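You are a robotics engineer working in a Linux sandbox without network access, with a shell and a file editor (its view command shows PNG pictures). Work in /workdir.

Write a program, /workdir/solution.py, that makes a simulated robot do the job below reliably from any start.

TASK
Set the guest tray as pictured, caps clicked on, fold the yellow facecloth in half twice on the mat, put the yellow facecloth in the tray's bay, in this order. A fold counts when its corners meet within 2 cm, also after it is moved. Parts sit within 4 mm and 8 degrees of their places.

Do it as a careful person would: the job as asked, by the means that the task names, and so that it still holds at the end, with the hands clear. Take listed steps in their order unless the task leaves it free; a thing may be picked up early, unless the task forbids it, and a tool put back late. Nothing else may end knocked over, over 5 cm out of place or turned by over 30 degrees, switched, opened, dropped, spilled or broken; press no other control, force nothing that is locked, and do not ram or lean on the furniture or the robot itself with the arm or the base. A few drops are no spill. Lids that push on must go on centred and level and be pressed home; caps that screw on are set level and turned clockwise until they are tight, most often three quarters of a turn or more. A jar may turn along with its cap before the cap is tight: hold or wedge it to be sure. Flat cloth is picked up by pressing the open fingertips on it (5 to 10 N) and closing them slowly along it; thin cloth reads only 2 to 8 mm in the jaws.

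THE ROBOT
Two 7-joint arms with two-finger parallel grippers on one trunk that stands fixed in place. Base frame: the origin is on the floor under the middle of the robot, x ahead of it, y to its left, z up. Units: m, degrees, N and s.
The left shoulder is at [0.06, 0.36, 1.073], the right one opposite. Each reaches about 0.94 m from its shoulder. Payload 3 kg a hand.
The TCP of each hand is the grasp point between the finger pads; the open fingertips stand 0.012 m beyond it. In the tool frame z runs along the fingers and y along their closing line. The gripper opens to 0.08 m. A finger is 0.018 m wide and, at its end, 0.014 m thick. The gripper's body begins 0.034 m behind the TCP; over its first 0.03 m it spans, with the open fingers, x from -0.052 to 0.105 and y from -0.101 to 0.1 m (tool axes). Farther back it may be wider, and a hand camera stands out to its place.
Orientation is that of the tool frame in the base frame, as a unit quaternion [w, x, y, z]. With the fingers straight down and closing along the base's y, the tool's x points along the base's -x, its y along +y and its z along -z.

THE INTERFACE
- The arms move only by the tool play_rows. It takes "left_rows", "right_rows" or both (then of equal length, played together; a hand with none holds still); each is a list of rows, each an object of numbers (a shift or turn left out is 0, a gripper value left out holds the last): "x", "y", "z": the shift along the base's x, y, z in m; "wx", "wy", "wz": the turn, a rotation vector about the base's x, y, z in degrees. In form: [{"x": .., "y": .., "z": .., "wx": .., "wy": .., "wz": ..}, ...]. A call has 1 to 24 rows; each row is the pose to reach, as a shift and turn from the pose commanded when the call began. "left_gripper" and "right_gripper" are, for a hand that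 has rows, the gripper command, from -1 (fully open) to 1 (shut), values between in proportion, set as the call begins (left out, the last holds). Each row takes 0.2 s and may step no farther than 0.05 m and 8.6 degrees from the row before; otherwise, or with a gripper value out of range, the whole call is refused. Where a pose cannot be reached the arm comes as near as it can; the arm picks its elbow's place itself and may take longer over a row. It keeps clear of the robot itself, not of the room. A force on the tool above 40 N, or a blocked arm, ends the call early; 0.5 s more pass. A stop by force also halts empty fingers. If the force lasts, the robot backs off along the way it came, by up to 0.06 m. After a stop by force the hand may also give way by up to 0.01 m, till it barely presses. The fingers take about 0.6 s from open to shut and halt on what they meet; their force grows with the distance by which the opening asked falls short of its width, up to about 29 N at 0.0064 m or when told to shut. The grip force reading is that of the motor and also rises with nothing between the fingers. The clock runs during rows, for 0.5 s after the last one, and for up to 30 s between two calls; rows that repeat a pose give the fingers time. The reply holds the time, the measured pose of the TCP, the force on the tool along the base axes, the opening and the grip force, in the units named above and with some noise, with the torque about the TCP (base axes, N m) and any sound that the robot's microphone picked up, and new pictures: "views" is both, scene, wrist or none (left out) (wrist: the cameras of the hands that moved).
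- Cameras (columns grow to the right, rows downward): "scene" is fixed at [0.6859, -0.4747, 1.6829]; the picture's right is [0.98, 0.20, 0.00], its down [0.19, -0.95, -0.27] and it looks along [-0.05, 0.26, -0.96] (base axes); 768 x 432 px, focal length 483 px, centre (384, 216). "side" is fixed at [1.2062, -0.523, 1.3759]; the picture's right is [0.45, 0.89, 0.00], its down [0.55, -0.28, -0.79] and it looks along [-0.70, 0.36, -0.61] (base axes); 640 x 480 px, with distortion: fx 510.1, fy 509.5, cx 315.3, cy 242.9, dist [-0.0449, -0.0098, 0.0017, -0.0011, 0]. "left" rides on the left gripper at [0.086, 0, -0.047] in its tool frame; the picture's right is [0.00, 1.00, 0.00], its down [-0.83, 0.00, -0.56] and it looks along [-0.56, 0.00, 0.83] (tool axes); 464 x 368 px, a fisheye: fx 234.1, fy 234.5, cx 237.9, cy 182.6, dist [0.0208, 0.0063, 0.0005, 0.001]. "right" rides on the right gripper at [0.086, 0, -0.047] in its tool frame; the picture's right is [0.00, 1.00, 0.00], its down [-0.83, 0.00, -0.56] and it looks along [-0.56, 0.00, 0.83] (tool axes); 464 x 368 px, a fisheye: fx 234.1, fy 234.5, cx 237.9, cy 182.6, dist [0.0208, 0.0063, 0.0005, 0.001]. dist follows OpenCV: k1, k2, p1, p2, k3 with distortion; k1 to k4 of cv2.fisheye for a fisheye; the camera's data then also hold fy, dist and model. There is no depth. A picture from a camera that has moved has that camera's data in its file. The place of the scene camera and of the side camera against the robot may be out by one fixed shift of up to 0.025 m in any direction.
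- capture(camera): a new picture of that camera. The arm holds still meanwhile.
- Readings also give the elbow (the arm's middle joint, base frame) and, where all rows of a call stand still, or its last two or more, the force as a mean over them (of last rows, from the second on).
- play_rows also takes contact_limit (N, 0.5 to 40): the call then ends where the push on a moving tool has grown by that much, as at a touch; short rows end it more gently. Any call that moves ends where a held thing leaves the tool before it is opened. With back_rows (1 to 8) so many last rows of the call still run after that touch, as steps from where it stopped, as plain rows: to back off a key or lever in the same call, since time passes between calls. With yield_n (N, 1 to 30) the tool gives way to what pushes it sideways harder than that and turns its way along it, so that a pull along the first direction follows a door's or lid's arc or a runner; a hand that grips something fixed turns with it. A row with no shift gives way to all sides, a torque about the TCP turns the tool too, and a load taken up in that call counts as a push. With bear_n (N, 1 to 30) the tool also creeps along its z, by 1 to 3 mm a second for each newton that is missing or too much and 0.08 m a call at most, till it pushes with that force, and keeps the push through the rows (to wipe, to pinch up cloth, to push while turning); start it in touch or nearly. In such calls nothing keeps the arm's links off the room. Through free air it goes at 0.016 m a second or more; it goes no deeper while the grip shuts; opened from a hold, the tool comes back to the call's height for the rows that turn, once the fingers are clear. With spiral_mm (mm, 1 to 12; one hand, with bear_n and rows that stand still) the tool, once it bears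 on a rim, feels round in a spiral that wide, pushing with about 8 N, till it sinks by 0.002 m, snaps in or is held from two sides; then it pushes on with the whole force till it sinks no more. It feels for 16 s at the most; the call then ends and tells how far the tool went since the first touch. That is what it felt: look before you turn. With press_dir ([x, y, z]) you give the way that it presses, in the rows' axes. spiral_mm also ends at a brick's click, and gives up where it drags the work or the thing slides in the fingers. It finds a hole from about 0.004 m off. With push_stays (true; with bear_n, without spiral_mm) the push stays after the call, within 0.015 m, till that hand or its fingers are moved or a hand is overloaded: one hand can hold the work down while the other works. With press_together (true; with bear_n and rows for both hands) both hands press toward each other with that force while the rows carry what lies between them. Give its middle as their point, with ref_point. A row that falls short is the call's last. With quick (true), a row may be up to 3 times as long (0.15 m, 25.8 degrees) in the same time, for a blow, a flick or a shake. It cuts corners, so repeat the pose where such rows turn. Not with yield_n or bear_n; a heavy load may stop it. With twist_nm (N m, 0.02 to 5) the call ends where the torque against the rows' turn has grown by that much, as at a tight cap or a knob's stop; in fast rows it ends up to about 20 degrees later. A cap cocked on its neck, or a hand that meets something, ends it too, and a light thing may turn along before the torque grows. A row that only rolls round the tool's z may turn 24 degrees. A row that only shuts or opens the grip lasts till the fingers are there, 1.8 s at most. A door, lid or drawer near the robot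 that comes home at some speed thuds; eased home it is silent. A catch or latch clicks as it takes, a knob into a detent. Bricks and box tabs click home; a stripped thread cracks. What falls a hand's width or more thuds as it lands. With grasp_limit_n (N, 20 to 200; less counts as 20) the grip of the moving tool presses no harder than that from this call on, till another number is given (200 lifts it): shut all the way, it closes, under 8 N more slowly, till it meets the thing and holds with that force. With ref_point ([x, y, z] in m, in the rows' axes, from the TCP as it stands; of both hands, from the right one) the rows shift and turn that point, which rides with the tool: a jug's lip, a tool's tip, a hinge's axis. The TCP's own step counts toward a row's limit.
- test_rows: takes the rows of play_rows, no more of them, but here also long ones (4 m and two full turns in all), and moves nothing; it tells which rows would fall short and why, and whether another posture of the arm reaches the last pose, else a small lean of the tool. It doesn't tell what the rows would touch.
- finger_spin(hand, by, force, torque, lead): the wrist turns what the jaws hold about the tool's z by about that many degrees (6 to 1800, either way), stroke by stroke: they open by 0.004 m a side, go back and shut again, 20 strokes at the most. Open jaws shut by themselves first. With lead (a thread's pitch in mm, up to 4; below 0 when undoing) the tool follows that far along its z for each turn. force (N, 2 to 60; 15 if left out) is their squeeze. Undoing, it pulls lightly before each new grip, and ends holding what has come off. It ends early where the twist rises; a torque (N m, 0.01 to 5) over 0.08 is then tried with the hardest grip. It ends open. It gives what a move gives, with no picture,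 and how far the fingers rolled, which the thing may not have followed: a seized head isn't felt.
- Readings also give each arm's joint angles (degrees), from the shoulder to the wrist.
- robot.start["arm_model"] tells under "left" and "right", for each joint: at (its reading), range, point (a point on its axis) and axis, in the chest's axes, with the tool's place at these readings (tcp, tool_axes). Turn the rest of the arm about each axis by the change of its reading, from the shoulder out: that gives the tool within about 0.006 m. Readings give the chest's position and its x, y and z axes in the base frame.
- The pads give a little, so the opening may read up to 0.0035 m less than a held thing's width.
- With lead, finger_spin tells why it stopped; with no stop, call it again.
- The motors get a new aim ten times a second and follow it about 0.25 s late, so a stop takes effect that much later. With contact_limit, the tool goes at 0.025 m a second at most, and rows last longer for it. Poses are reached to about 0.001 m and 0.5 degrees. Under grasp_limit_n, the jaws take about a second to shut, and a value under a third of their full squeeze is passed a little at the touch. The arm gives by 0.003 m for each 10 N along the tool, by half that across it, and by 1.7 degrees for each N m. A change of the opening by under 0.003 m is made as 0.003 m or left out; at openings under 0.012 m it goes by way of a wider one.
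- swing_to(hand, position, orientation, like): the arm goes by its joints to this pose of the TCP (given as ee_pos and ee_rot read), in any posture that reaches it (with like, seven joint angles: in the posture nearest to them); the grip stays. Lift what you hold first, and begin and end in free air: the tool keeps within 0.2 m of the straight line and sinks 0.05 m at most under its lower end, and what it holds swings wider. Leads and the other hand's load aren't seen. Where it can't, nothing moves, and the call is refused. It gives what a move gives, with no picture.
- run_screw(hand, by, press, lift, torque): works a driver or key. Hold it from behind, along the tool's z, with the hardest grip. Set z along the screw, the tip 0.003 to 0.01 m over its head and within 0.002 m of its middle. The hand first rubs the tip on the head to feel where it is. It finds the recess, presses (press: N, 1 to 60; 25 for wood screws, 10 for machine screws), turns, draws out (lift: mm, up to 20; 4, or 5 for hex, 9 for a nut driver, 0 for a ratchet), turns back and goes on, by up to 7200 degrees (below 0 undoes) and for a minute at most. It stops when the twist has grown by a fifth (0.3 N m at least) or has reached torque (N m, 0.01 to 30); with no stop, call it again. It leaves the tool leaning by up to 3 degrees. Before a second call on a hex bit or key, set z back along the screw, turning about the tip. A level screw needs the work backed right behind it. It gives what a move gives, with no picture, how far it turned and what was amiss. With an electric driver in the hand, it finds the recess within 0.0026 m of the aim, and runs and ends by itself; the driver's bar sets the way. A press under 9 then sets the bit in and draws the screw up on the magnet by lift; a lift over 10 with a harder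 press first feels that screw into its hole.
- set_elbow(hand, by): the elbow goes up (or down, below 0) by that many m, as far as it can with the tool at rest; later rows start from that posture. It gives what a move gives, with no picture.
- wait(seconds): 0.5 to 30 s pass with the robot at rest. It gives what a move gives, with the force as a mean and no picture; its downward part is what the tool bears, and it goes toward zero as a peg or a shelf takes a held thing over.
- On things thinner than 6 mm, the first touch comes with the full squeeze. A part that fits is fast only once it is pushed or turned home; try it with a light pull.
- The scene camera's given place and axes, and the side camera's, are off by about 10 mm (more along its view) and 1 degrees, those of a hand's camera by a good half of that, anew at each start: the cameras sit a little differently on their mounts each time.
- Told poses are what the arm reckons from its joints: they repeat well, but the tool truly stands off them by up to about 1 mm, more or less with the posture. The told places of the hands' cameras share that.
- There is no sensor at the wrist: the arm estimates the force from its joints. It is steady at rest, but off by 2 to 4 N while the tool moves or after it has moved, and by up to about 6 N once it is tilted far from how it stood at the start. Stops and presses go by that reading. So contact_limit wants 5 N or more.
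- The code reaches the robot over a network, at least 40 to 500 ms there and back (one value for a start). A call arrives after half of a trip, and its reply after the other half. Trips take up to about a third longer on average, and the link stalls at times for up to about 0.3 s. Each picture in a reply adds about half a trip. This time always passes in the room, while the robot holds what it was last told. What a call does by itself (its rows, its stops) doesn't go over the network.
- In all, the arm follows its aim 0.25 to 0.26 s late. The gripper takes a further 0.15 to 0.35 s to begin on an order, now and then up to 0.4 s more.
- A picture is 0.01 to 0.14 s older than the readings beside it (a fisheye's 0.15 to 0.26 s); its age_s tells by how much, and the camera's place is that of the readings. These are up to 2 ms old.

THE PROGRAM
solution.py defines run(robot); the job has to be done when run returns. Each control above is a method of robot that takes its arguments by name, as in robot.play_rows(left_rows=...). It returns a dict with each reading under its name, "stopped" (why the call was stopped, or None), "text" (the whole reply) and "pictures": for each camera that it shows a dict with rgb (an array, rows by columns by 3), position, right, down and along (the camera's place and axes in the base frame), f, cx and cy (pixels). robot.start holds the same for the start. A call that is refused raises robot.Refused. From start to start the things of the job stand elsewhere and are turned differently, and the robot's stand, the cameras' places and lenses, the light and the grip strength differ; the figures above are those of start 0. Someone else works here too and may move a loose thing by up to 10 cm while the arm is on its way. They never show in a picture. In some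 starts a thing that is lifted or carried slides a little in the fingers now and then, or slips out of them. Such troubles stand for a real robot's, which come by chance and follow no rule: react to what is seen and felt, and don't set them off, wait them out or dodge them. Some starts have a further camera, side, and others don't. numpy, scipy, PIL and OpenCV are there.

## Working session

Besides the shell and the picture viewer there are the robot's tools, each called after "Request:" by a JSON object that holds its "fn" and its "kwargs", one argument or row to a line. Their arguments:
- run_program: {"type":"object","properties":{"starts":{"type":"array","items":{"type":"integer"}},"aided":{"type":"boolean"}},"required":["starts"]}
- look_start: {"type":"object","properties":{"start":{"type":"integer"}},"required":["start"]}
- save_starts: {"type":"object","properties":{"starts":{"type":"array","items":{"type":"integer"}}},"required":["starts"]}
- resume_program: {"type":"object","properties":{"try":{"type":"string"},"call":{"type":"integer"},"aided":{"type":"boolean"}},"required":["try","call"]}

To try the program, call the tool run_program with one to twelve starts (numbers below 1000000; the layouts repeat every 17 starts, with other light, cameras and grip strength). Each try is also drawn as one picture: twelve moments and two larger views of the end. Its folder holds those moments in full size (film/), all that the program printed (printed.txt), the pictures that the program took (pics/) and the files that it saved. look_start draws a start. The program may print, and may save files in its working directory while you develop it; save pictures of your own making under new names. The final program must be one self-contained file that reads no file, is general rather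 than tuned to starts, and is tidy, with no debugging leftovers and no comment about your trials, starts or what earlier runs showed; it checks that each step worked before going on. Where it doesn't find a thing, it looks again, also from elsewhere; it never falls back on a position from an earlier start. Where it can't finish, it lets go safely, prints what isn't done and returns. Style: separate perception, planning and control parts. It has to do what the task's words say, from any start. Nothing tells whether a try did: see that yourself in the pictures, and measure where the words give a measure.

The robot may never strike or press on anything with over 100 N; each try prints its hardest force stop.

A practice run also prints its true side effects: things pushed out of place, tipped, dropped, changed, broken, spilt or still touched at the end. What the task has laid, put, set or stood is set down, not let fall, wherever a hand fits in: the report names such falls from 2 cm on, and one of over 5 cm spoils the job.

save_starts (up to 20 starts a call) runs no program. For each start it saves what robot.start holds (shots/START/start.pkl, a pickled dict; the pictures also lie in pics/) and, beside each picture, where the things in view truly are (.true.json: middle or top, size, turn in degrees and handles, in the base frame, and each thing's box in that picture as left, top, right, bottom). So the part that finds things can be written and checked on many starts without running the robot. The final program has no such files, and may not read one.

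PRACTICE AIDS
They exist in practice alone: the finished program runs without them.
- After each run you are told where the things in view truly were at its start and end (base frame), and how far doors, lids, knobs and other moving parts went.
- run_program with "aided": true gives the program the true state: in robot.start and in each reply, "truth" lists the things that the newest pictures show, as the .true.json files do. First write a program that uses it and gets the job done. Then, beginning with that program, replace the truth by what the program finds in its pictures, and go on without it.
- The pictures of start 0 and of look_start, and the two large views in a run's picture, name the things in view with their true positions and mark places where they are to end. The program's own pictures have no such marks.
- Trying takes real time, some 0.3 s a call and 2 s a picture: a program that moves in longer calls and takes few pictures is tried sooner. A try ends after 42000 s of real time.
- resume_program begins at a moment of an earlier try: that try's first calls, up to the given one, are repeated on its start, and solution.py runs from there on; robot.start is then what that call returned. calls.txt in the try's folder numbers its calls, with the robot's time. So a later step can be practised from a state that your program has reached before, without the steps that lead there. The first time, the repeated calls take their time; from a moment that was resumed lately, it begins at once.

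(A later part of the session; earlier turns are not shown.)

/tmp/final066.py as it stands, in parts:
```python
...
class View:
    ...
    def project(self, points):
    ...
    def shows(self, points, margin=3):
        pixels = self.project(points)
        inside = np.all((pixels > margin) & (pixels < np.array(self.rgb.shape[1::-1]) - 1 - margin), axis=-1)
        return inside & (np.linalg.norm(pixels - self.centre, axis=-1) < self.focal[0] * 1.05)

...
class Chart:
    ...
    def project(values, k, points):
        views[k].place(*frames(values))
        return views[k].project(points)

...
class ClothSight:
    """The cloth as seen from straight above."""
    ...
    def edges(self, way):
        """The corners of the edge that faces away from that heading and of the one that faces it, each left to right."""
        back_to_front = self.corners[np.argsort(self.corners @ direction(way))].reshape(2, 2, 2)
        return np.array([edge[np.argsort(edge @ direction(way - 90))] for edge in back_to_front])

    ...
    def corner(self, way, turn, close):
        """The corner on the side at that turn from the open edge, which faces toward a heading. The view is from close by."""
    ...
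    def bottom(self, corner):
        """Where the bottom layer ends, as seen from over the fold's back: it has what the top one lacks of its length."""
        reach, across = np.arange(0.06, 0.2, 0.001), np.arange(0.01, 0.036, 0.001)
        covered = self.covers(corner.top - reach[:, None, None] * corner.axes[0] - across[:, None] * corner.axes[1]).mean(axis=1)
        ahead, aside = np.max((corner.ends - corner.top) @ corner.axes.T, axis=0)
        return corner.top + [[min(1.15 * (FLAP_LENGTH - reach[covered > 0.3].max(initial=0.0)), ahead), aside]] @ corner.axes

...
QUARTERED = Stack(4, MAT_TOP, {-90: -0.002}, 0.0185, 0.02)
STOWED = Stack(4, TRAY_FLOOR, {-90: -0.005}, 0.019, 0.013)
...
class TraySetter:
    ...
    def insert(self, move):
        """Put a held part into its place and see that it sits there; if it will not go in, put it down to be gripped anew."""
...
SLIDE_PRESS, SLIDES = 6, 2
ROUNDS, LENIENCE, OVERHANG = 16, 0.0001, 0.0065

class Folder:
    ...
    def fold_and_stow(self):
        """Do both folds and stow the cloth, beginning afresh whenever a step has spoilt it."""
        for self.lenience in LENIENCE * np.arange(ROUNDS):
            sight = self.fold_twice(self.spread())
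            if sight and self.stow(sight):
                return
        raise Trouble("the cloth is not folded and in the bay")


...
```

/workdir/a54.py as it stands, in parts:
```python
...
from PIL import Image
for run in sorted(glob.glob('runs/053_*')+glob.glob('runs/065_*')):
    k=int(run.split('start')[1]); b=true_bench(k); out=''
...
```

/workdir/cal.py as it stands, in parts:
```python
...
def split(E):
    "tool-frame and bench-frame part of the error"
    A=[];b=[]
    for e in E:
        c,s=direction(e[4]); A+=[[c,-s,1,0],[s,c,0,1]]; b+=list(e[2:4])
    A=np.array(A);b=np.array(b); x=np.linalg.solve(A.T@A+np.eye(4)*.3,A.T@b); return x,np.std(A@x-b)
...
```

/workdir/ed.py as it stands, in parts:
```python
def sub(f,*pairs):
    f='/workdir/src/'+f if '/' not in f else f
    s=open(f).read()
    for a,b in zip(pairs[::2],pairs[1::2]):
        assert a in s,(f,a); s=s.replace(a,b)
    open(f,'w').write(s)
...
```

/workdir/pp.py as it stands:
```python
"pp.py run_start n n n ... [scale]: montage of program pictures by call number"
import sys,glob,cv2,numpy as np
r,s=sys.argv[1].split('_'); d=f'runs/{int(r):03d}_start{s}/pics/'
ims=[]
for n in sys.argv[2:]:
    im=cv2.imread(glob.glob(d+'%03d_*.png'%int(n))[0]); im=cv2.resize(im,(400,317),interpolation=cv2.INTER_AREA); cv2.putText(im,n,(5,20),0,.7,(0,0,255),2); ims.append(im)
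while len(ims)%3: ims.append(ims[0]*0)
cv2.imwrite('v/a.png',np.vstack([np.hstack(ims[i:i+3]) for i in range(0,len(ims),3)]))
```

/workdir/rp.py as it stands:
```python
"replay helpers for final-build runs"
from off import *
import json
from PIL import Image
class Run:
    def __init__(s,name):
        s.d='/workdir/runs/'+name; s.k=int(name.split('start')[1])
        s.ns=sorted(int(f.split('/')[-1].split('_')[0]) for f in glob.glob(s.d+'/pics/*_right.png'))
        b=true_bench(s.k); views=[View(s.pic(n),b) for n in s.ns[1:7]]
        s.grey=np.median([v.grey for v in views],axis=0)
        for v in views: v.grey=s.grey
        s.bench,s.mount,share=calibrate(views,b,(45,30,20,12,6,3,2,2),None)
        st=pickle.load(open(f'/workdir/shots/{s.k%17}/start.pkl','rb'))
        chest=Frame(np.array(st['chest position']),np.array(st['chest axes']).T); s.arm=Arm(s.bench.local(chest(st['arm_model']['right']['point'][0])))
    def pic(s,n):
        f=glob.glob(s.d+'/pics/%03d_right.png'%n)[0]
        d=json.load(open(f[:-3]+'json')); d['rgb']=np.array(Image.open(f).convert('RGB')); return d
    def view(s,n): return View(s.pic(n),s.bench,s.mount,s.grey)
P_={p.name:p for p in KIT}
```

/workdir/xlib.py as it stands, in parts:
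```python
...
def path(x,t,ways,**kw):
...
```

```bash
cd /workdir && ./py pp.py 66_150 613 615 635 761 763 782 1181 1183 1204 1858 1860 1881; cat > a57.py <<'EOF'
from rp import *
import re
for run in sorted(glob.glob('runs/053_*')+glob.glob('runs/06[56]_*')):
    k=int(run.split('start')[1]); r=Run(run[5:]); out=''
    for n in r.ns[55:]:
        v=r.view(n); d=r.pic(n)
        P=np.array([[x,y,.02] for x in (.25,.27,.29) for y in (.05,.07,.09)])
        if not v.shows(P,2).all(): out+='.'; continue
        uv=v.project(P).astype(int); c=np.median(d['rgb'][uv[:,1],uv[:,0]],0).astype(float)
        out+='B' if c[0]/(c[2]+1)>2.6 else '-'
    for m in re.finditer('B{3,}',out):
        i=m.start()
        p,q,a,b,c=r.ns[53+i:58+i]; way=180
        z=(STOWED.ground+2*STOWED.surface)/3
        try:
            s0=ClothSight(r.view(p),(QUARTERED.ground+2*QUARTERED.surface)/3); c0=s0.corner(-90,-90,r.view(q)); e=s0.edges(-90)
            behind=ClothSight(r.view(a),z); s=ClothSight(r.view(b),z); co=s.corner(way,-90,r.view(c)); co.under=behind.bottom(co)
            print(k,'L%2d'%(k%17),'%5d'%b,'calls',a-q,'| back',(e[0]*1e3).round().ravel(),'len',(np.linalg.norm(e[0]-e[1],axis=1)*1e3).round(),'pre ends',((c0.ends-c0.top)@c0.axes.T*1e3)[2].round(),'| gap %.0f'%(co.gap*1e3),'u',((co.under[0]-co.top)@co.axes.T*1e3).round(),'top',(co.top*1e3).round(),'spine',round(behind.outline[:,0].max()*1e3))
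        except Exception as e: print('  ',a,b,c,repr(e))
EOF
time ./py a57.py
```

```text
126 L 7   664 calls 18 | back [   4.  -34. -117.  -28.] len [115. 130.] pre ends [10.  5.] | gap 9 u [3. 6.] top [219. 135.] spine 344
127 L 8   603 calls 16 | back [   9.  -40. -110.  -33.] len [110. 133.] pre ends [19.  3.] | gap 17 u [ 1. -2.] top [217. 135.] spine 347
128 L 9   513 calls 16 | back [  18.  -35. -103.  -30.] len [115. 136.] pre ends [14.  4.] | gap 22 u [9. 5.] top [226. 134.] spine 348
128 L 9   776 calls 17 | back [  14.  -31. -108.  -27.] len [119. 135.] pre ends [13.  1.] | gap 19 u [9. 4.] top [211. 130.] spine 333
129 L10  1099 calls 16 | back [  12.  -41. -116.  -37.] len [122. 137.] pre ends [12. -0.] | gap 19 u [10. -0.] top [220. 148.] spine 337
129 L10  1449 calls 17 | back [  -1.  -42. -119.  -28.] len [109. 133.] pre ends [14.  1.] | gap 15 u [5. 5.] top [216. 132.] spine 348
130 L11   459 calls 19 | back [  20.  -38. -104.  -28.] len [112. 134.] pre ends [9. 4.] | gap 21 u [ 7. -1.] top [216. 138.] spine 345
130 L11   611 calls 17 | back [   2.  -40. -122.  -31.] len [112. 125.] pre ends [-2.  7.] | gap 18 u [14. 11.] top [216. 137.] spine 333
131 L12   460 calls 20 | back [  17.  -31. -105.  -29.] len [118. 131.] pre ends [10. -1.] | gap 13 u [ 7. -1.] top [219. 139.] spine 338
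132 L13   468 calls 17 | back [  14.  -32. -105.  -28.] len [118. 128.] pre ends [12.  9.] | gap 18 u [7. 2.] top [218. 132.] spine 346
133 L14   570 calls 17 | back [   3.  -37. -119.  -35.] len [113. 131.] pre ends [13. 10.] | gap 19 u [-1.  5.] top [223. 137.] spine 347
134 L15   515 calls 18 | back [  10.  -36. -115.  -28.] len [116. 131.] pre ends [12. -1.] | gap 15 u [ 5. -3.] top [222. 143.] spine 347
135 L16   556 calls 16 | back [  11.  -34. -110.  -32.] len [116. 132.] pre ends [12.  6.] | gap 20 u [10. -0.] top [226. 140.] spine 347
136 L 0   520 calls 19 | back [   9.  -34. -113.  -30.] len [116. 131.] pre ends [11.  3.] | gap 23 u [ 7. -4.] top [220. 141.] spine 347
136 L 0   649 calls 19 | back [   0.  -42. -120.  -27.] len [109. 129.] pre ends [10. 11.] | gap 11 u [ 4. -0.] top [221. 142.] spine 344
137 L 1   710 calls 17 | back [  10.  -34. -110.  -28.] len [115. 131.] pre ends [11.  6.] | gap 21 u [6. 6.] top [225. 132.] spine 347
137 L 1  1066 calls 19 | back [   2.  -30. -117.  -27.] len [117. 133.] pre ends [11.  1.] | gap 16 u [ 1. -1.] top [218. 135.] spine 347
138 L 2   590 calls 19 | back [   6.  -35. -118.  -34.] len [115. 128.] pre ends [11.  2.] | gap 14 u [2. 2.] top [215. 137.] spine 347
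139 L 3   585 calls 16 | back [  19.  -32. -106.  -30.] len [118. 131.] pre ends [12.  3.] | gap 20 u [14.  3.] top [227. 139.] spine 342
140 L 4   823 calls 17 | back [  15.  -24. -107.  -14.] len [120. 134.] pre ends [14.  9.] | gap 19 u [10. -2.] top [229. 143.] spine 346
140 L 4  1014 calls 17 | back [  -5.  -45. -126.  -32.] len [119. 134.] pre ends [13.  5.] | gap 21 u [ 7. -2.] top [232. 149.] spine 348
140 L 4  1158 calls 17 | back [   5.  -32. -114.  -34.] len [117. 130.] pre ends [12.  4.] | gap 16 u [ 6. -0.] top [219. 137.] spine 347
141 L 5   525 calls 18 | back [   8.  -35. -116.  -31.] len [113. 133.] pre ends [15.  0.] | gap 33 u [25. -1.] top [217. 137.] spine 335
142 L 6   799 calls 17 | back [ 24. -48. -97. -32.] len [120. 136.] pre ends [11.  6.] | gap 16 u [6. 6.] top [219. 140.] spine 338
143 L 7   561 calls 18 | back [  12.  -37. -109.  -31.] len [114. 129.] pre ends [8. 0.] | gap 29 u [25.  3.] top [217. 142.] spine 326
144 L 8   488 calls 17 | back [   3.  -34. -120.  -26.] len [115. 131.] pre ends [10. 15.] | gap 19 u [ 9. 10.] top [228. 140.] spine 346
144 L 8   630 calls 17 | back [  12.  -33. -109.  -24.] len [115. 130.] pre ends [11.  9.] | gap 17 u [2. 3.] top [221. 133.] spine 352
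144 L 8   877 calls 17 | back [   9.  -37. -112.  -34.] len [112. 131.] pre ends [17.  1.] | gap 17 u [ 6. -1.] top [222. 140.] spine 347
145 L 9   529 calls 16 | back [   7.  -39. -111.  -36.] len [120. 135.] pre ends [12.  7.] | gap 16 u [13. 10.] top [207. 120.] spine 338
146 L10   602 calls 17 | back [   8.  -49. -115.  -49.] len [115. 131.] pre ends [8. 5.] | gap 13 u [9. 5.] top [212. 130.] spine 338
147 L11   538 calls 17 | back [  11.  -30. -111.  -23.] len [118. 133.] pre ends [ 7. 11.] | gap 15 u [14.  5.] top [211. 121.] spine 349
148 L12   583 calls 17 | back [   7.  -25. -118.  -19.] len [118. 137.] pre ends [14.  5.] | gap 23 u [11.  0.] top [223. 138.] spine 343
148 L12   766 calls 17 | back [  11.  -40. -109.  -31.] len [110. 127.] pre ends [7. 1.] | gap 21 u [ 9. -2.] top [222. 134.] spine 340
148 L12   906 calls 16 | back [   1.  -25. -127.  -25.] len [121. 139.] pre ends [12. -1.] | gap 16 u [14.  6.] top [209. 130.] spine 334
149 L13   458 calls 17 | back [  13.  -31. -109.  -29.] len [118. 131.] pre ends [14.  5.] | gap 17 u [7. 1.] top [224. 140.] spine 347
149 L13   711 calls 17 | back [ -11.  -39. -127.  -28.] len [112. 133.] pre ends [12. 12.] | gap 22 u [12.  0.] top [235. 145.] spine 348
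149 L13  1273 calls 17 | back [   2.  -30. -123.  -35.] len [118. 134.] pre ends [13.  8.] | gap 17 u [ 4. -1.] top [222. 141.] spine 345
150 L14   635 calls 18 | back [   5.  -41. -115.  -32.] len [110. 131.] pre ends [11. 15.] | gap 38 u [26. -1.] top [230. 143.] spine 333
150 L14   782 calls 17 | back [  -1.  -22. -122.  -24.] len [122. 131.] pre ends [11. 12.] | gap 38 u [26.  1.] top [225. 146.] spine 327
150 L14  1066 calls 18 | back [   5.  -28. -117.  -22.] len [120. 134.] pre ends [13.  3.] | gap 23 u [ 6. -3.] top [221. 138.] spine 347
150 L14  1204 calls 19 | back [  10.  -34. -112.  -28.] len [116. 130.] pre ends [8. 8.] | gap 36 u [33.  3.] top [222. 141.] spine 335
150 L14  1353 calls 17 | back [  10.  -42. -113.  -25.] len [109. 128.] pre ends [ 6. 11.] | gap 39 u [32. 10.] top [222. 134.] spine 333
150 L14  1499 calls 20 | back [   3.  -35. -119.  -27.] len [115. 136.] pre ends [15.  3.] | gap 21 u [11. -4.] top [221. 143.] spine 337
150 L14  1652 calls 17 | back [  -7.  -23. -131.  -34.] len [120. 128.] pre ends [ 7. -3.] | gap 24 u [20.  5.] top [212. 141.] spine 329
150 L14  1881 calls 19 | back [   7.  -26. -111.  -21.] len [118. 136.] pre ends [12.  6.] | gap 16 u [-1.  4.] top [219. 136.] spine 346
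151 L15   495 calls 18 | back [   2.  -12. -120.  -13.] len [118. 134.] pre ends [17.  5.] | gap 21 u [10. -3.] top [234. 151.] spine 349
151 L15   748 calls 17 | back [   7.  -45. -114.  -31.] len [116. 137.] pre ends [13.  5.] | gap 13 u [-1.  1.] top [218. 136.] spine 348
152 L16   458 calls 17 | back [  10.  -27. -110.  -24.] len [117. 134.] pre ends [13.  7.] | gap 44 u [33. -2.] top [231. 142.] spine 327
152 L16   828 calls 16 | back [  11.  -35. -110.  -23.] len [114. 135.] pre ends [11.  2.] | gap 22 u [ 9. -3.] top [219. 138.] spine 345
152 L16  1084 calls 17 | back [  15.  -29. -107.  -27.] len [118. 131.] pre ends [12.  7.] | gap 22 u [ 9. -1.] top [227. 141.] spine 346
152 L16  1338 calls 19 | back [  13.  -24. -109.  -18.] len [119. 131.] pre ends [11.  7.] | gap 39 u [28. -7.] top [228. 146.] spine 328
152 L16  1493 calls 16 | back [  17.  -28. -108.  -26.] len [118. 140.] pre ends [15. -4.] | gap 20 u [ 9. -6.] top [214. 141.] spine 336
152 L16  1670 calls 17 | back [  17.  -34. -102.  -31.] len [116. 132.] pre ends [10.  9.] | gap 21 u [14.  2.] top [224. 137.] spine 346
152 L16  1840 calls 16 | back [  15.  -31. -106.  -25.] len [117. 133.] pre ends [ 6. 14.] | gap 15 u [1. 9.] top [212. 128.] spine 343
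153 L 0   492 calls 17 | back [  19.  -10. -101.  -26.] len [124. 131.] pre ends [12.  2.] | gap 20 u [ 7. -3.] top [226. 146.] spine 344
real	1m19.131s
user	1m7.463s
sys	0m3.668s
```

View /workdir/v/a.png

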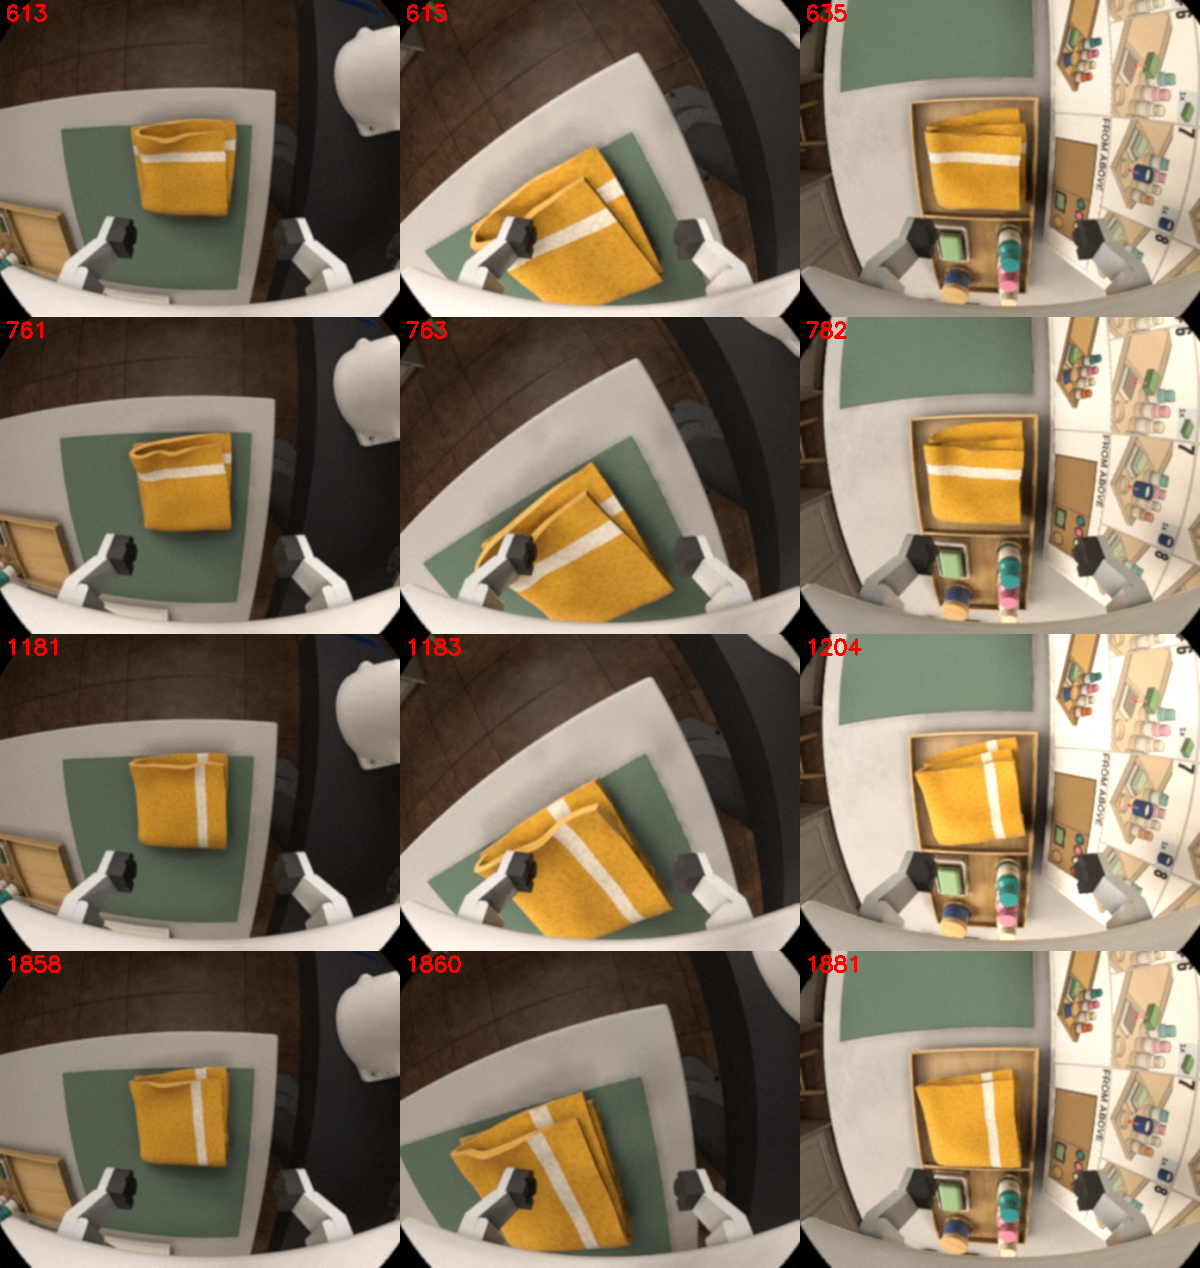

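```bash
cd /workdir && cat > /tmp/e.py <<'EOF'
import sys; sys.path.insert(0,'/workdir')
from ed import *
sub('src/i_cloth.py','ROUNDS, LENIENCE, OVERHANG = 16, 0.0001, 0.0065','ROUNDS, LENIENCE, OVERHANG = 24, 0.0015, 0.0065',
'LENIENCE * np.arange(ROUNDS)','np.linspace(0, LENIENCE, ROUNDS)')
EOF
python /tmp/e.py && python build.py && diff /tmp/final066.py solution.py; python unused.py; python -c "import solution" && cp solution.py /tmp/final067.py && rm -rf /tmp/src067 && cp -r src /tmp/src067
```

```text
2390c2390
< ROUNDS, LENIENCE, OVERHANG = 16, 0.0001, 0.0065
---
> ROUNDS, LENIENCE, OVERHANG = 24, 0.0015, 0.0065
2602c2602
<         for self.lenience in LENIENCE * np.arange(ROUNDS):
---
>         for self.lenience in np.linspace(0, LENIENCE, ROUNDS):
once ['__matmul__', '__call__']
undefined {'trouble'}
146 2636 ['print(', 'print(']
```

Request:
{"fn": "run_program", "kwargs": {
  "starts": [154,155,156,157,158,159,160,161,162,163]
}}

```text
start 154: the program ran to its end; ended at 1016 s after 488 calls; force stops 0; side effects: none; picture: runs/067_start154/film.png
truly, at the start (base frame, m): soap dish middle [0.916, -0.172, 0.749], turned -9.0 degrees; soap rest middle [0.934, -0.256, 0.746], turned -64.0 degrees; guest soap middle [0.855, -0.261, 0.749], turned 109.0 degrees; cotton pot middle [0.837, -0.192, 0.763], turned 2.0 degrees; pot lid middle [0.76, -0.238, 0.749], turned 2.0 degrees; shampoo bottle middle [0.662, -0.165, 0.78], turned 179.0 degrees; lotion bottle middle [0.717, -0.167, 0.78], turned 4.0 degrees; shower gel bottle middle [0.766, -0.16, 0.78], turned -1.0 degrees; bath oil bottle middle [0.61, -0.183, 0.78], turned -10.0 degrees; bottle cap middle [0.611, -0.236, 0.748], turned -6.0 degrees; bottle cap middle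 [0.612, -0.289, 0.748], turned 44.0 degrees; bottle cap middle [0.661, -0.263, 0.748], turned 104.0 degrees; bottle cap middle [0.676, -0.216, 0.748], turned -1.0 degrees; yellow facecloth middle [0.384, -0.094, 0.77], its own corners [[0.31, -0.173, 0.752], [0.38, -0.127, 0.746], [0.474, -0.008, 0.764], [0.31, -0.131, 0.767]], 23% lying open; mat top [0.415, -0.114, 0.743], turned 0.0 degrees; tray's bay top [0.685, -0.034, 0.748], turned 0.0 degrees
truly, at the end (base frame, m): soap dish middle [0.816, -0.074, 0.757], turned 0.0 degrees; soap rest middle [0.815, -0.075, 0.758], turned 1.0 degrees; guest soap middle [0.815, -0.076, 0.773], turned 180.0 degrees; cotton pot middle [0.9, -0.074, 0.771], turned 52.0 degrees; pot lid middle [0.9, -0.074, 0.796], turned 32.0 degrees; shampoo bottle middle [0.792, 0.016, 0.788], turned -135.0 degrees; lotion bottle middle [0.833, 0.016, 0.788], turned -42.0 degrees; shower gel bottle middle [0.874, 0.016, 0.788], turned -52.0 degrees; bath oil bottle middle [0.915, 0.016, 0.788], turned -40.0 degrees; bottle cap middle [0.792, 0.016, 0.825], turned -76.0 degrees; bottle cap middle [0.833, 0.016, 0.825], turned 28.0 degrees; bottle cap middle [0.874, 0.016, 0.825], turned 75.0 degrees; bottle cap middle [0.915, 0.016, 0.825], turned -29.0 degrees; yellow facecloth middle [0.692, -0.032, 0.762], its own corners [[0.627, 0.024, 0.754], [0.63, 0.017, 0.771], [0.62, 0.016, 0.763], [0.626, 0.02, 0.759]], 27% lying open; mat top [0.415, -0.114, 0.743], turned 0.0 degrees; tray's bay top [0.683, -0.034, 0.748], turned 0.0 degrees
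The tray is set and the folded facecloth lies in its bay.

start 155: the program ran to its end; ended at 2941 s after 1300 calls; force stops 0; side effects: none; picture: runs/067_start155/film.png
truly, at the start (base frame, m): soap dish middle [0.933, -0.212, 0.749], turned 1.0 degrees; soap rest middle [0.923, -0.331, 0.746], turned 133.0 degrees; guest soap middle [0.846, -0.291, 0.749], turned 87.0 degrees; cotton pot middle [0.83, -0.217, 0.763], turned -48.0 degrees; pot lid middle [0.756, -0.333, 0.749], turned 65.0 degrees; shampoo bottle middle [0.698, -0.212, 0.78], turned -1.0 degrees; lotion bottle middle [0.731, -0.265, 0.78], turned 115.0 degrees; shower gel bottle middle [0.746, -0.214, 0.78], turned -3.0 degrees; bath oil bottle middle [0.61, -0.211, 0.78], turned 8.0 degrees; bottle cap middle [0.602, -0.348, 0.748], turned 26.0 degrees; bottle cap middle [0.696, -0.342, 0.748], turned -13.0 degrees; bottle cap middle [0.63, -0.276, 0.748], turned 36.0 degrees; bottle cap middle [0.682, -0.286, 0.748], turned 125.0 degrees; yellow facecloth middle [0.457, -0.126, 0.766], its own corners [[0.394, -0.201, 0.753], [0.457, -0.144, 0.746], [0.599, -0.134, 0.766], [0.376, -0.173, 0.761]], 31% lying open; mat top [0.415, -0.164, 0.743], turned 0.0 degrees; tray's bay top [0.685, -0.084, 0.748], turned 0.0 degrees
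truly, at the end (base frame, m): soap dish middle [0.815, -0.127, 0.757], turned -1.0 degrees; soap rest middle [0.815, -0.127, 0.758], turned 180.0 degrees; guest soap middle [0.815, -0.128, 0.773], turned 179.0 degrees; cotton pot middle [0.899, -0.128, 0.771], turned -17.0 degrees; pot lid middle [0.899, -0.129, 0.796], turned 109.0 degrees; shampoo bottle middle [0.792, -0.037, 0.788], turned 89.0 degrees; lotion bottle middle [0.833, -0.037, 0.788], turned 52.0 degrees; shower gel bottle middle [0.873, -0.037, 0.788], turned -51.0 degrees; bath oil bottle middle [0.914, -0.038, 0.788], turned -50.0 degrees; bottle cap middle [0.792, -0.037, 0.825], turned 15.0 degrees; bottle cap middle [0.833, -0.037, 0.825], turned 42.0 degrees; bottle cap middle [0.873, -0.037, 0.825], turned 38.0 degrees; bottle cap middle [0.914, -0.038, 0.825], turned 108.0 degrees; yellow facecloth middle [0.68, -0.082, 0.761], its own corners [[0.609, -0.029, 0.762], [0.616, -0.027, 0.757], [0.614, -0.028, 0.751], [0.62, -0.033, 0.778]], 26% lying open; mat top [0.415, -0.164, 0.743], turned 0.0 degrees; tray's bay top [0.682, -0.086, 0.748], turned 0.0 degrees
The tray is set and the folded facecloth lies in its bay.

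start 156: the program ran to its end; ended at 1238 s after 534 calls; force stops 0; side effects: none; picture: runs/067_start156/film.png
truly, at the start (base frame, m): soap dish middle [0.785, -0.522, 0.749], turned -44.0 degrees; soap rest middle [0.737, -0.594, 0.746], turned -69.0 degrees; guest soap middle [0.668, -0.521, 0.749], turned -111.0 degrees; cotton pot middle [0.701, -0.444, 0.763], turned -42.0 degrees; pot lid middle [0.615, -0.469, 0.749], turned -46.0 degrees; shampoo bottle middle [0.57, -0.332, 0.78], turned -26.0 degrees; lotion bottle middle [0.578, -0.514, 0.78], turned 15.0 degrees; shower gel bottle middle [0.625, -0.381, 0.78], turned 12.0 degrees; bath oil bottle middle [0.543, -0.278, 0.78], turned 112.0 degrees; bottle cap middle [0.546, -0.464, 0.748], turned 38.0 degrees; bottle cap middle [0.556, -0.409, 0.748], turned 10.0 degrees; bottle cap middle [0.523, -0.371, 0.748], turned 15.0 degrees; bottle cap middle [0.453, -0.363, 0.748], turned -175.0 degrees; yellow facecloth middle [0.491, -0.085, 0.767], its own corners [[0.397, -0.123, 0.752], [0.478, -0.105, 0.746], [0.609, -0.163, 0.757], [0.404, -0.081, 0.766]], 29% lying open; mat top [0.46, -0.126, 0.743], turned -45.0 degrees; tray's bay top [0.708, -0.26, 0.748], turned -45.0 degrees
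truly, at the end (base frame, m): soap dish middle [0.77, -0.38, 0.757], turned -45.0 degrees; soap rest middle [0.771, -0.38, 0.758], turned 135.0 degrees; guest soap middle [0.769, -0.38, 0.773], turned -46.0 degrees; cotton pot middle [0.83, -0.438, 0.771], turned -36.0 degrees; pot lid middle [0.829, -0.437, 0.796], turned -17.0 degrees; shampoo bottle middle [0.815, -0.299, 0.788], turned -39.0 degrees; lotion bottle middle [0.845, -0.327, 0.788], turned -13.0 degrees; shower gel bottle middle [0.874, -0.355, 0.788], turned -33.0 degrees; bath oil bottle middle [0.903, -0.384, 0.788], turned -173.0 degrees; bottle cap middle [0.815, -0.299, 0.825], turned 116.0 degrees; bottle cap middle [0.845, -0.327, 0.825], turned 116.0 degrees; bottle cap middle [0.874, -0.355, 0.825], turned 75.0 degrees; bottle cap middle [0.903, -0.384, 0.825], turned -116.0 degrees; yellow facecloth middle [0.708, -0.257, 0.761], its own corners [[0.686, -0.169, 0.761], [0.685, -0.176, 0.756], [0.692, -0.174, 0.751], [0.693, -0.18, 0.775]], 26% lying open; mat top [0.46, -0.126, 0.743], turned -45.0 degrees; tray's bay top [0.702, -0.257, 0.748], turned -45.0 degrees
The tray is set and the folded facecloth lies in its bay.

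start 157: the program ran to its end; ended at 4885 s after 2224 calls; force stops 1, the hardest at 40 N; side effects: none; picture: runs/067_start157/film.png
truly, at the start (base frame, m): soap dish middle [0.915, -0.174, 0.749], turned 0.0 degrees; soap rest middle [0.908, -0.259, 0.746], turned 119.0 degrees; guest soap middle [0.837, -0.248, 0.749], turned 80.0 degrees; cotton pot middle [0.768, -0.168, 0.763], turned 1.0 degrees; pot lid middle [0.737, -0.237, 0.749], turned 9.0 degrees; shampoo bottle middle [0.645, -0.156, 0.78], turned 2.0 degrees; lotion bottle middle [0.572, -0.298, 0.78], turned 113.0 degrees; shower gel bottle middle [0.604, -0.216, 0.78], turned -120.0 degrees; bath oil bottle middle [0.582, -0.156, 0.78], turned -2.0 degrees; bottle cap middle [0.698, -0.166, 0.748], turned 46.0 degrees; bottle cap middle [0.668, -0.249, 0.748], turned -61.0 degrees; bottle cap middle [0.757, -0.306, 0.748], turned 89.0 degrees; bottle cap middle [0.713, -0.296, 0.748], turned 23.0 degrees; yellow facecloth middle [0.404, -0.079, 0.766], its own corners [[0.369, -0.172, 0.752], [0.412, -0.103, 0.746], [0.541, -0.04, 0.76], [0.342, -0.142, 0.765]], 29% lying open; mat top [0.415, -0.114, 0.743], turned 0.0 degrees; tray's bay top [0.685, -0.034, 0.748], turned 0.0 degrees
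truly, at the end (base frame, m): soap dish middle [0.816, -0.077, 0.757], turned -1.0 degrees; soap rest middle [0.817, -0.077, 0.758], turned 179.0 degrees; guest soap middle [0.815, -0.077, 0.773], turned -180.0 degrees; cotton pot middle [0.899, -0.077, 0.771], turned 29.0 degrees; pot lid middle [0.9, -0.078, 0.796], turned 36.0 degrees; shampoo bottle middle [0.792, 0.014, 0.788], turned 47.0 degrees; lotion bottle middle [0.833, 0.013, 0.788], turned 68.0 degrees; shower gel bottle middle [0.873, 0.013, 0.788], turned 176.0 degrees; bath oil bottle middle [0.915, 0.013, 0.788], turned -61.0 degrees; bottle cap middle [0.792, 0.014, 0.825], turned 17.0 degrees; bottle cap middle [0.833, 0.013, 0.825], turned -74.0 degrees; bottle cap middle [0.873, 0.013, 0.825], turned -19.0 degrees; bottle cap middle [0.915, 0.013, 0.825], turned 10.0 degrees; yellow facecloth middle [0.69, -0.03, 0.762], its own corners [[0.617, 0.016, 0.761], [0.621, 0.019, 0.757], [0.624, 0.029, 0.751], [0.633, 0.02, 0.775]], 27% lying open; mat top [0.415, -0.114, 0.743], turned 0.0 degrees; tray's bay top [0.683, -0.036, 0.748], turned 0.0 degrees
The tray is set and the folded facecloth lies in its bay.

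start 158: the program ran to its end; ended at 1109 s after 530 calls; force stops 2, the hardest at 40 N; side effects: none; picture: runs/067_start158/film.png
truly, at the start (base frame, m): soap dish middle [0.928, -0.237, 0.749], turned -3.0 degrees; soap rest middle [0.92, -0.325, 0.746], turned 112.0 degrees; guest soap middle [0.816, -0.331, 0.749], turned -179.0 degrees; cotton pot middle [0.828, -0.22, 0.763], turned 13.0 degrees; pot lid middle [0.749, -0.285, 0.749], turned -1.0 degrees; shampoo bottle middle [0.607, -0.262, 0.78], turned 10.0 degrees; lotion bottle middle [0.689, -0.276, 0.78], turned -13.0 degrees; shower gel bottle middle [0.701, -0.213, 0.78], turned -26.0 degrees; bath oil bottle middle [0.61, -0.33, 0.78], turned -73.0 degrees; bottle cap middle [0.736, -0.353, 0.748], turned -131.0 degrees; bottle cap middle [0.667, -0.353, 0.748], turned 30.0 degrees; bottle cap middle [0.626, -0.204, 0.748], turned 24.0 degrees; bottle cap middle [0.816, -0.281, 0.748], turned -102.0 degrees; yellow facecloth middle [0.401, -0.178, 0.767], its own corners [[0.374, -0.273, 0.752], [0.408, -0.199, 0.746], [0.527, -0.147, 0.783], [0.346, -0.246, 0.758]], 28% lying open; mat top [0.415, -0.164, 0.743], turned 0.0 degrees; tray's bay top [0.685, -0.084, 0.748], turned 0.0 degrees
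truly, at the end (base frame, m): soap dish middle [0.817, -0.126, 0.757], turned 0.0 degrees; soap rest middle [0.818, -0.125, 0.758], turned -180.0 degrees; guest soap middle [0.817, -0.125, 0.773], turned -180.0 degrees; cotton pot middle [0.899, -0.124, 0.771], turned 44.0 degrees; pot lid middle [0.899, -0.123, 0.796], turned 44.0 degrees; shampoo bottle middle [0.792, -0.035, 0.788], turned 40.0 degrees; lotion bottle middle [0.833, -0.035, 0.788], turned -73.0 degrees; shower gel bottle middle [0.873, -0.035, 0.788], turned -83.0 degrees; bath oil bottle middle [0.914, -0.034, 0.788], turned -121.0 degrees; bottle cap middle [0.792, -0.035, 0.825], turned -146.0 degrees; bottle cap middle [0.833, -0.035, 0.825], turned 15.0 degrees; bottle cap middle [0.873, -0.035, 0.825], turned -35.0 degrees; bottle cap middle [0.914, -0.034, 0.825], turned -135.0 degrees; yellow facecloth middle [0.694, -0.084, 0.761], its own corners [[0.622, -0.028, 0.761], [0.628, -0.034, 0.756], [0.631, -0.033, 0.751], [0.635, -0.031, 0.778]], 27% lying open; mat top [0.415, -0.164, 0.743], turned 0.0 degrees; tray's bay top [0.683, -0.085, 0.748], turned 0.0 degrees
The tray is set and the folded facecloth lies in its bay.

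start 159: the program ran to its end; ended at 5419 s after 2701 calls; force stops 1, the hardest at 40 N; side effects: none; picture: runs/067_start159/film.png
truly, at the start (base frame, m): soap dish middle [0.778, -0.537, 0.749], turned -50.0 degrees; soap rest middle [0.718, -0.573, 0.746], turned -50.0 degrees; guest soap middle [0.639, -0.544, 0.749], turned -153.0 degrees; cotton pot middle [0.639, -0.454, 0.763], turned -47.0 degrees; pot lid middle [0.578, -0.481, 0.749], turned -44.0 degrees; shampoo bottle middle [0.569, -0.298, 0.78], turned -43.0 degrees; lotion bottle middle [0.495, -0.389, 0.78], turned 110.0 degrees; shower gel bottle middle [0.717, -0.461, 0.78], turned 113.0 degrees; bath oil bottle middle [0.611, -0.343, 0.78], turned -127.0 degrees; bottle cap middle [0.412, -0.349, 0.748], turned -36.0 degrees; bottle cap middle [0.555, -0.433, 0.748], turned 37.0 degrees; bottle cap middle [0.544, -0.349, 0.748], turned -26.0 degrees; bottle cap middle [0.673, -0.413, 0.748], turned 31.0 degrees; yellow facecloth middle [0.51, -0.127, 0.768], its own corners [[0.41, -0.138, 0.753], [0.494, -0.141, 0.746], [0.622, -0.227, 0.767], [0.418, -0.107, 0.77]], 30% lying open; mat top [0.46, -0.126, 0.743], turned -45.0 degrees; tray's bay top [0.708, -0.26, 0.748], turned -45.0 degrees
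truly, at the end (base frame, m): soap dish middle [0.773, -0.382, 0.757], turned -44.0 degrees; soap rest middle [0.773, -0.382, 0.758], turned -45.0 degrees; guest soap middle [0.773, -0.382, 0.773], turned 135.0 degrees; cotton pot middle [0.832, -0.44, 0.771], turned -33.0 degrees; pot lid middle [0.833, -0.44, 0.796], turned -18.0 degrees; shampoo bottle middle [0.819, -0.301, 0.788], turned -57.0 degrees; lotion bottle middle [0.847, -0.329, 0.788], turned -159.0 degrees; shower gel bottle middle [0.877, -0.357, 0.788], turned -142.0 degrees; bath oil bottle middle [0.906, -0.386, 0.788], turned -37.0 degrees; bottle cap middle [0.819, -0.301, 0.825], turned 25.0 degrees; bottle cap middle [0.847, -0.329, 0.825], turned 174.0 degrees; bottle cap middle [0.877, -0.357, 0.825], turned 32.0 degrees; bottle cap middle [0.906, -0.386, 0.825], turned 121.0 degrees; yellow facecloth middle [0.711, -0.263, 0.761], its own corners [[0.699, -0.178, 0.751], [0.688, -0.184, 0.756], [0.689, -0.176, 0.76], [0.701, -0.185, 0.769]], 27% lying open; mat top [0.46, -0.126, 0.743], turned -45.0 degrees; tray's bay top [0.705, -0.26, 0.748], turned -44.0 degrees
The tray is set and the folded facecloth lies in its bay.

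start 160: the program ran to its end; ended at 931 s after 440 calls; force stops 1, the hardest at 40 N; side effects: none; picture: runs/067_start160/film.png
truly, at the start (base frame, m): soap dish middle [0.927, -0.186, 0.749], turned 8.0 degrees; soap rest middle [0.918, -0.256, 0.746], turned -8.0 degrees; guest soap middle [0.831, -0.278, 0.749], turned 89.0 degrees; cotton pot middle [0.83, -0.194, 0.763], turned -12.0 degrees; pot lid middle [0.742, -0.232, 0.749], turned -174.0 degrees; shampoo bottle middle [0.645, -0.166, 0.78], turned 20.0 degrees; lotion bottle middle [0.734, -0.159, 0.78], turned 1.0 degrees; shower gel bottle middle [0.913, -0.318, 0.78], turned 134.0 degrees; bath oil bottle middle [0.587, -0.2, 0.78], turned -5.0 degrees; bottle cap middle [0.637, -0.233, 0.748], turned 42.0 degrees; bottle cap middle [0.742, -0.301, 0.748], turned 41.0 degrees; bottle cap middle [0.556, -0.288, 0.748], turned -52.0 degrees; bottle cap middle [0.686, -0.263, 0.748], turned 98.0 degrees; yellow facecloth middle [0.416, -0.127, 0.766], its own corners [[0.391, -0.224, 0.754], [0.424, -0.148, 0.746], [0.547, -0.079, 0.774], [0.363, -0.201, 0.757]], 30% lying open; mat top [0.415, -0.114, 0.743], turned 0.0 degrees; tray's bay top [0.685, -0.034, 0.748], turned 0.0 degrees
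truly, at the end (base frame, m): soap dish middle [0.816, -0.075, 0.757], turned 179.0 degrees; soap rest middle [0.815, -0.075, 0.758], turned 0.0 degrees; guest soap middle [0.814, -0.074, 0.773], turned 179.0 degrees; cotton pot middle [0.899, -0.074, 0.771], turned 15.0 degrees; pot lid middle [0.9, -0.074, 0.796], turned -145.0 degrees; shampoo bottle middle [0.792, 0.016, 0.788], turned 49.0 degrees; lotion bottle middle [0.833, 0.015, 0.788], turned -59.0 degrees; shower gel bottle middle [0.874, 0.015, 0.788], turned 45.0 degrees; bath oil bottle middle [0.914, 0.016, 0.788], turned -66.0 degrees; bottle cap middle [0.792, 0.016, 0.825], turned 161.0 degrees; bottle cap middle [0.833, 0.015, 0.825], turned 22.0 degrees; bottle cap middle [0.874, 0.015, 0.825], turned -77.0 degrees; bottle cap middle [0.914, 0.016, 0.825], turned 67.0 degrees; yellow facecloth middle [0.69, -0.03, 0.762], its own corners [[0.622, 0.024, 0.763], [0.634, 0.023, 0.769], [0.622, 0.026, 0.753], [0.62, 0.017, 0.757]], 26% lying open; mat top [0.415, -0.114, 0.743], turned 0.0 degrees; tray's bay top [0.683, -0.035, 0.748], turned 0.0 degrees
The tray is set and the folded facecloth lies in its bay.

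start 161: the program ran to its end; ended at 1683 s after 783 calls; force stops 2, the hardest at 50 N; side effects: none; picture: runs/067_start161/film.png
truly, at the start (base frame, m): soap dish middle [0.907, -0.134, 0.749], turned -1.0 degrees; soap rest middle [0.908, -0.224, 0.746], turned -84.0 degrees; guest soap middle [0.831, -0.225, 0.749], turned 119.0 degrees; cotton pot middle [0.804, -0.12, 0.763], turned 24.0 degrees; pot lid middle [0.732, -0.173, 0.749], turned 171.0 degrees; shampoo bottle middle [0.645, -0.113, 0.78], turned 8.0 degrees; lotion bottle middle [0.742, -0.108, 0.78], turned 13.0 degrees; shower gel bottle middle [0.741, -0.242, 0.78], turned -7.0 degrees; bath oil bottle middle [0.595, -0.103, 0.78], turned 1.0 degrees; bottle cap middle [0.583, -0.243, 0.748], turned 132.0 degrees; bottle cap middle [0.668, -0.178, 0.748], turned -15.0 degrees; bottle cap middle [0.584, -0.17, 0.748], turned 151.0 degrees; bottle cap middle [0.67, -0.232, 0.748], turned -81.0 degrees; yellow facecloth middle [0.386, -0.041, 0.765], its own corners [[0.3, -0.092, 0.752], [0.378, -0.061, 0.746], [0.521, -0.095, 0.764], [0.295, -0.06, 0.759]], 31% lying open; mat top [0.415, -0.064, 0.743], turned 0.0 degrees; tray's bay top [0.685, 0.016, 0.748], turned 0.0 degrees
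truly, at the end (base frame, m): soap dish middle [0.815, -0.026, 0.757], turned 0.0 degrees; soap rest middle [0.815, -0.026, 0.758], turned 0.0 degrees; guest soap middle [0.813, -0.025, 0.773], turned 180.0 degrees; cotton pot middle [0.899, -0.025, 0.771], turned 39.0 degrees; pot lid middle [0.899, -0.025, 0.796], turned -167.0 degrees; shampoo bottle middle [0.791, 0.065, 0.788], turned 69.0 degrees; lotion bottle middle [0.832, 0.065, 0.788], turned 146.0 degrees; shower gel bottle middle [0.873, 0.065, 0.788], turned -65.0 degrees; bath oil bottle middle [0.914, 0.065, 0.788], turned -72.0 degrees; bottle cap middle [0.791, 0.065, 0.825], turned -138.0 degrees; bottle cap middle [0.832, 0.065, 0.825], turned -29.0 degrees; bottle cap middle [0.873, 0.065, 0.825], turned 121.0 degrees; bottle cap middle [0.914, 0.065, 0.825], turned -111.0 degrees; yellow facecloth middle [0.692, 0.015, 0.761], its own corners [[0.629, 0.069, 0.751], [0.632, 0.069, 0.771], [0.618, 0.064, 0.762], [0.621, 0.06, 0.757]], 26% lying open; mat top [0.415, -0.064, 0.743], turned 0.0 degrees; tray's bay top [0.682, 0.014, 0.748], turned 0.0 degrees
The tray is set and the folded facecloth lies in its bay.

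start 162: the program ran to its end; ended at 1334 s after 648 calls; force stops 1, the hardest at 40 N; side effects: none; picture: runs/067_start162/film.png
truly, at the start (base frame, m): soap dish middle [0.819, -0.462, 0.749], turned -41.0 degrees; soap rest middle [0.785, -0.536, 0.746], turned -25.0 degrees; guest soap middle [0.726, -0.433, 0.749], turned 52.0 degrees; cotton pot middle [0.785, -0.378, 0.763], turned -48.0 degrees; pot lid middle [0.67, -0.383, 0.749], turned -51.0 degrees; shampoo bottle middle [0.653, -0.245, 0.78], turned -59.0 degrees; lotion bottle middle [0.612, -0.344, 0.78], turned -114.0 degrees; shower gel bottle middle [0.699, -0.278, 0.78], turned -42.0 degrees; bath oil bottle middle [0.658, -0.312, 0.78], turned -54.0 degrees; bottle cap middle [0.58, -0.289, 0.748], turned -26.0 degrees; bottle cap middle [0.523, -0.321, 0.748], turned -112.0 degrees; bottle cap middle [0.562, -0.364, 0.748], turned -154.0 degrees; bottle cap middle [0.683, -0.472, 0.748], turned 129.0 degrees; yellow facecloth middle [0.478, -0.055, 0.765], its own corners [[0.387, -0.092, 0.755], [0.467, -0.075, 0.746], [0.606, -0.125, 0.758], [0.385, -0.063, 0.759]], 32% lying open; mat top [0.531, -0.056, 0.743], turned -45.0 degrees; tray's bay top [0.778, -0.19, 0.748], turned -45.0 degrees
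truly, at the end (base frame, m): soap dish middle [0.845, -0.308, 0.757], turned -45.0 degrees; soap rest middle [0.845, -0.308, 0.758], turned -44.0 degrees; guest soap middle [0.844, -0.307, 0.773], turned 135.0 degrees; cotton pot middle [0.904, -0.366, 0.771], turned -48.0 degrees; pot lid middle [0.904, -0.365, 0.796], turned -38.0 degrees; shampoo bottle middle [0.89, -0.226, 0.788], turned -89.0 degrees; lotion bottle middle [0.92, -0.254, 0.788], turned -22.0 degrees; shower gel bottle middle [0.948, -0.283, 0.788], turned 50.0 degrees; bath oil bottle middle [0.977, -0.311, 0.788], turned 38.0 degrees; bottle cap middle [0.89, -0.226, 0.825], turned -1.0 degrees; bottle cap middle [0.92, -0.254, 0.825], turned -93.0 degrees; bottle cap middle [0.948, -0.283, 0.825], turned -87.0 degrees; bottle cap middle [0.977, -0.311, 0.825], turned -153.0 degrees; yellow facecloth middle [0.784, -0.193, 0.762], its own corners [[0.784, -0.108, 0.751], [0.777, -0.108, 0.756], [0.768, -0.106, 0.762], [0.778, -0.115, 0.768]], 27% lying open; mat top [0.531, -0.056, 0.743], turned -45.0 degrees; tray's bay top [0.777, -0.185, 0.748], turned -44.0 degrees
The tray is set and the folded facecloth lies in its bay.

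start 163: the program ran to its end; ended at 2209 s after 999 calls; force stops 0; side effects: none; picture: runs/067_start163/film.png
truly, at the start (base frame, m): soap dish middle [0.785, -0.54, 0.749], turned -28.0 degrees; soap rest middle [0.709, -0.569, 0.746], turned -51.0 degrees; guest soap middle [0.65, -0.53, 0.749], turned 49.0 degrees; cotton pot middle [0.708, -0.468, 0.763], turned -50.0 degrees; pot lid middle [0.607, -0.436, 0.749], turned -140.0 degrees; shampoo bottle middle [0.671, -0.412, 0.78], turned -172.0 degrees; lotion bottle middle [0.589, -0.36, 0.78], turned 161.0 degrees; shower gel bottle middle [0.526, -0.41, 0.78], turned 56.0 degrees; bath oil bottle middle [0.522, -0.312, 0.78], turned -43.0 degrees; bottle cap middle [0.497, -0.358, 0.748], turned -68.0 degrees; bottle cap middle [0.464, -0.403, 0.748], turned -127.0 degrees; bottle cap middle [0.583, -0.492, 0.748], turned -13.0 degrees; bottle cap middle [0.433, -0.373, 0.748], turned 131.0 degrees; yellow facecloth middle [0.483, -0.068, 0.77], its own corners [[0.386, -0.066, 0.753], [0.464, -0.079, 0.746], [0.552, -0.185, 0.766], [0.406, -0.038, 0.755]], 27% lying open; mat top [0.46, -0.126, 0.743], turned -45.0 degrees; tray's bay top [0.708, -0.26, 0.748], turned -45.0 degrees
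truly, at the end (base frame, m): soap dish middle [0.771, -0.381, 0.757], turned -45.0 degrees; soap rest middle [0.772, -0.382, 0.758], turned -45.0 degrees; guest soap middle [0.77, -0.38, 0.773], turned 135.0 degrees; cotton pot middle [0.829, -0.44, 0.771], turned -35.0 degrees; pot lid middle [0.705, -0.258, 0.757], turned -17.0 degrees; shampoo bottle middle [0.818, -0.3, 0.788], turned 128.0 degrees; lotion bottle middle [0.847, -0.33, 0.788], turned -124.0 degrees; shower gel bottle middle [0.876, -0.358, 0.788], turned 155.0 degrees; bath oil bottle middle [0.905, -0.386, 0.788], turned 46.0 degrees; bottle cap middle [0.818, -0.3, 0.825], turned -8.0 degrees; bottle cap middle [0.847, -0.33, 0.825], turned -87.0 degrees; bottle cap middle [0.876, -0.358, 0.825], turned 61.0 degrees; bottle cap middle [0.905, -0.386, 0.825], turned -171.0 degrees; yellow facecloth middle [0.704, -0.25, 0.768], its own corners [[0.708, -0.173, 0.767], [0.701, -0.163, 0.758], [0.706, -0.166, 0.753], [0.713, -0.176, 0.751]], 26% lying open; mat top [0.46, -0.126, 0.743], turned -45.0 degrees; tray's bay top [0.705, -0.259, 0.748], turned -45.0 degrees
Not done: put the pot lid in its place.
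```

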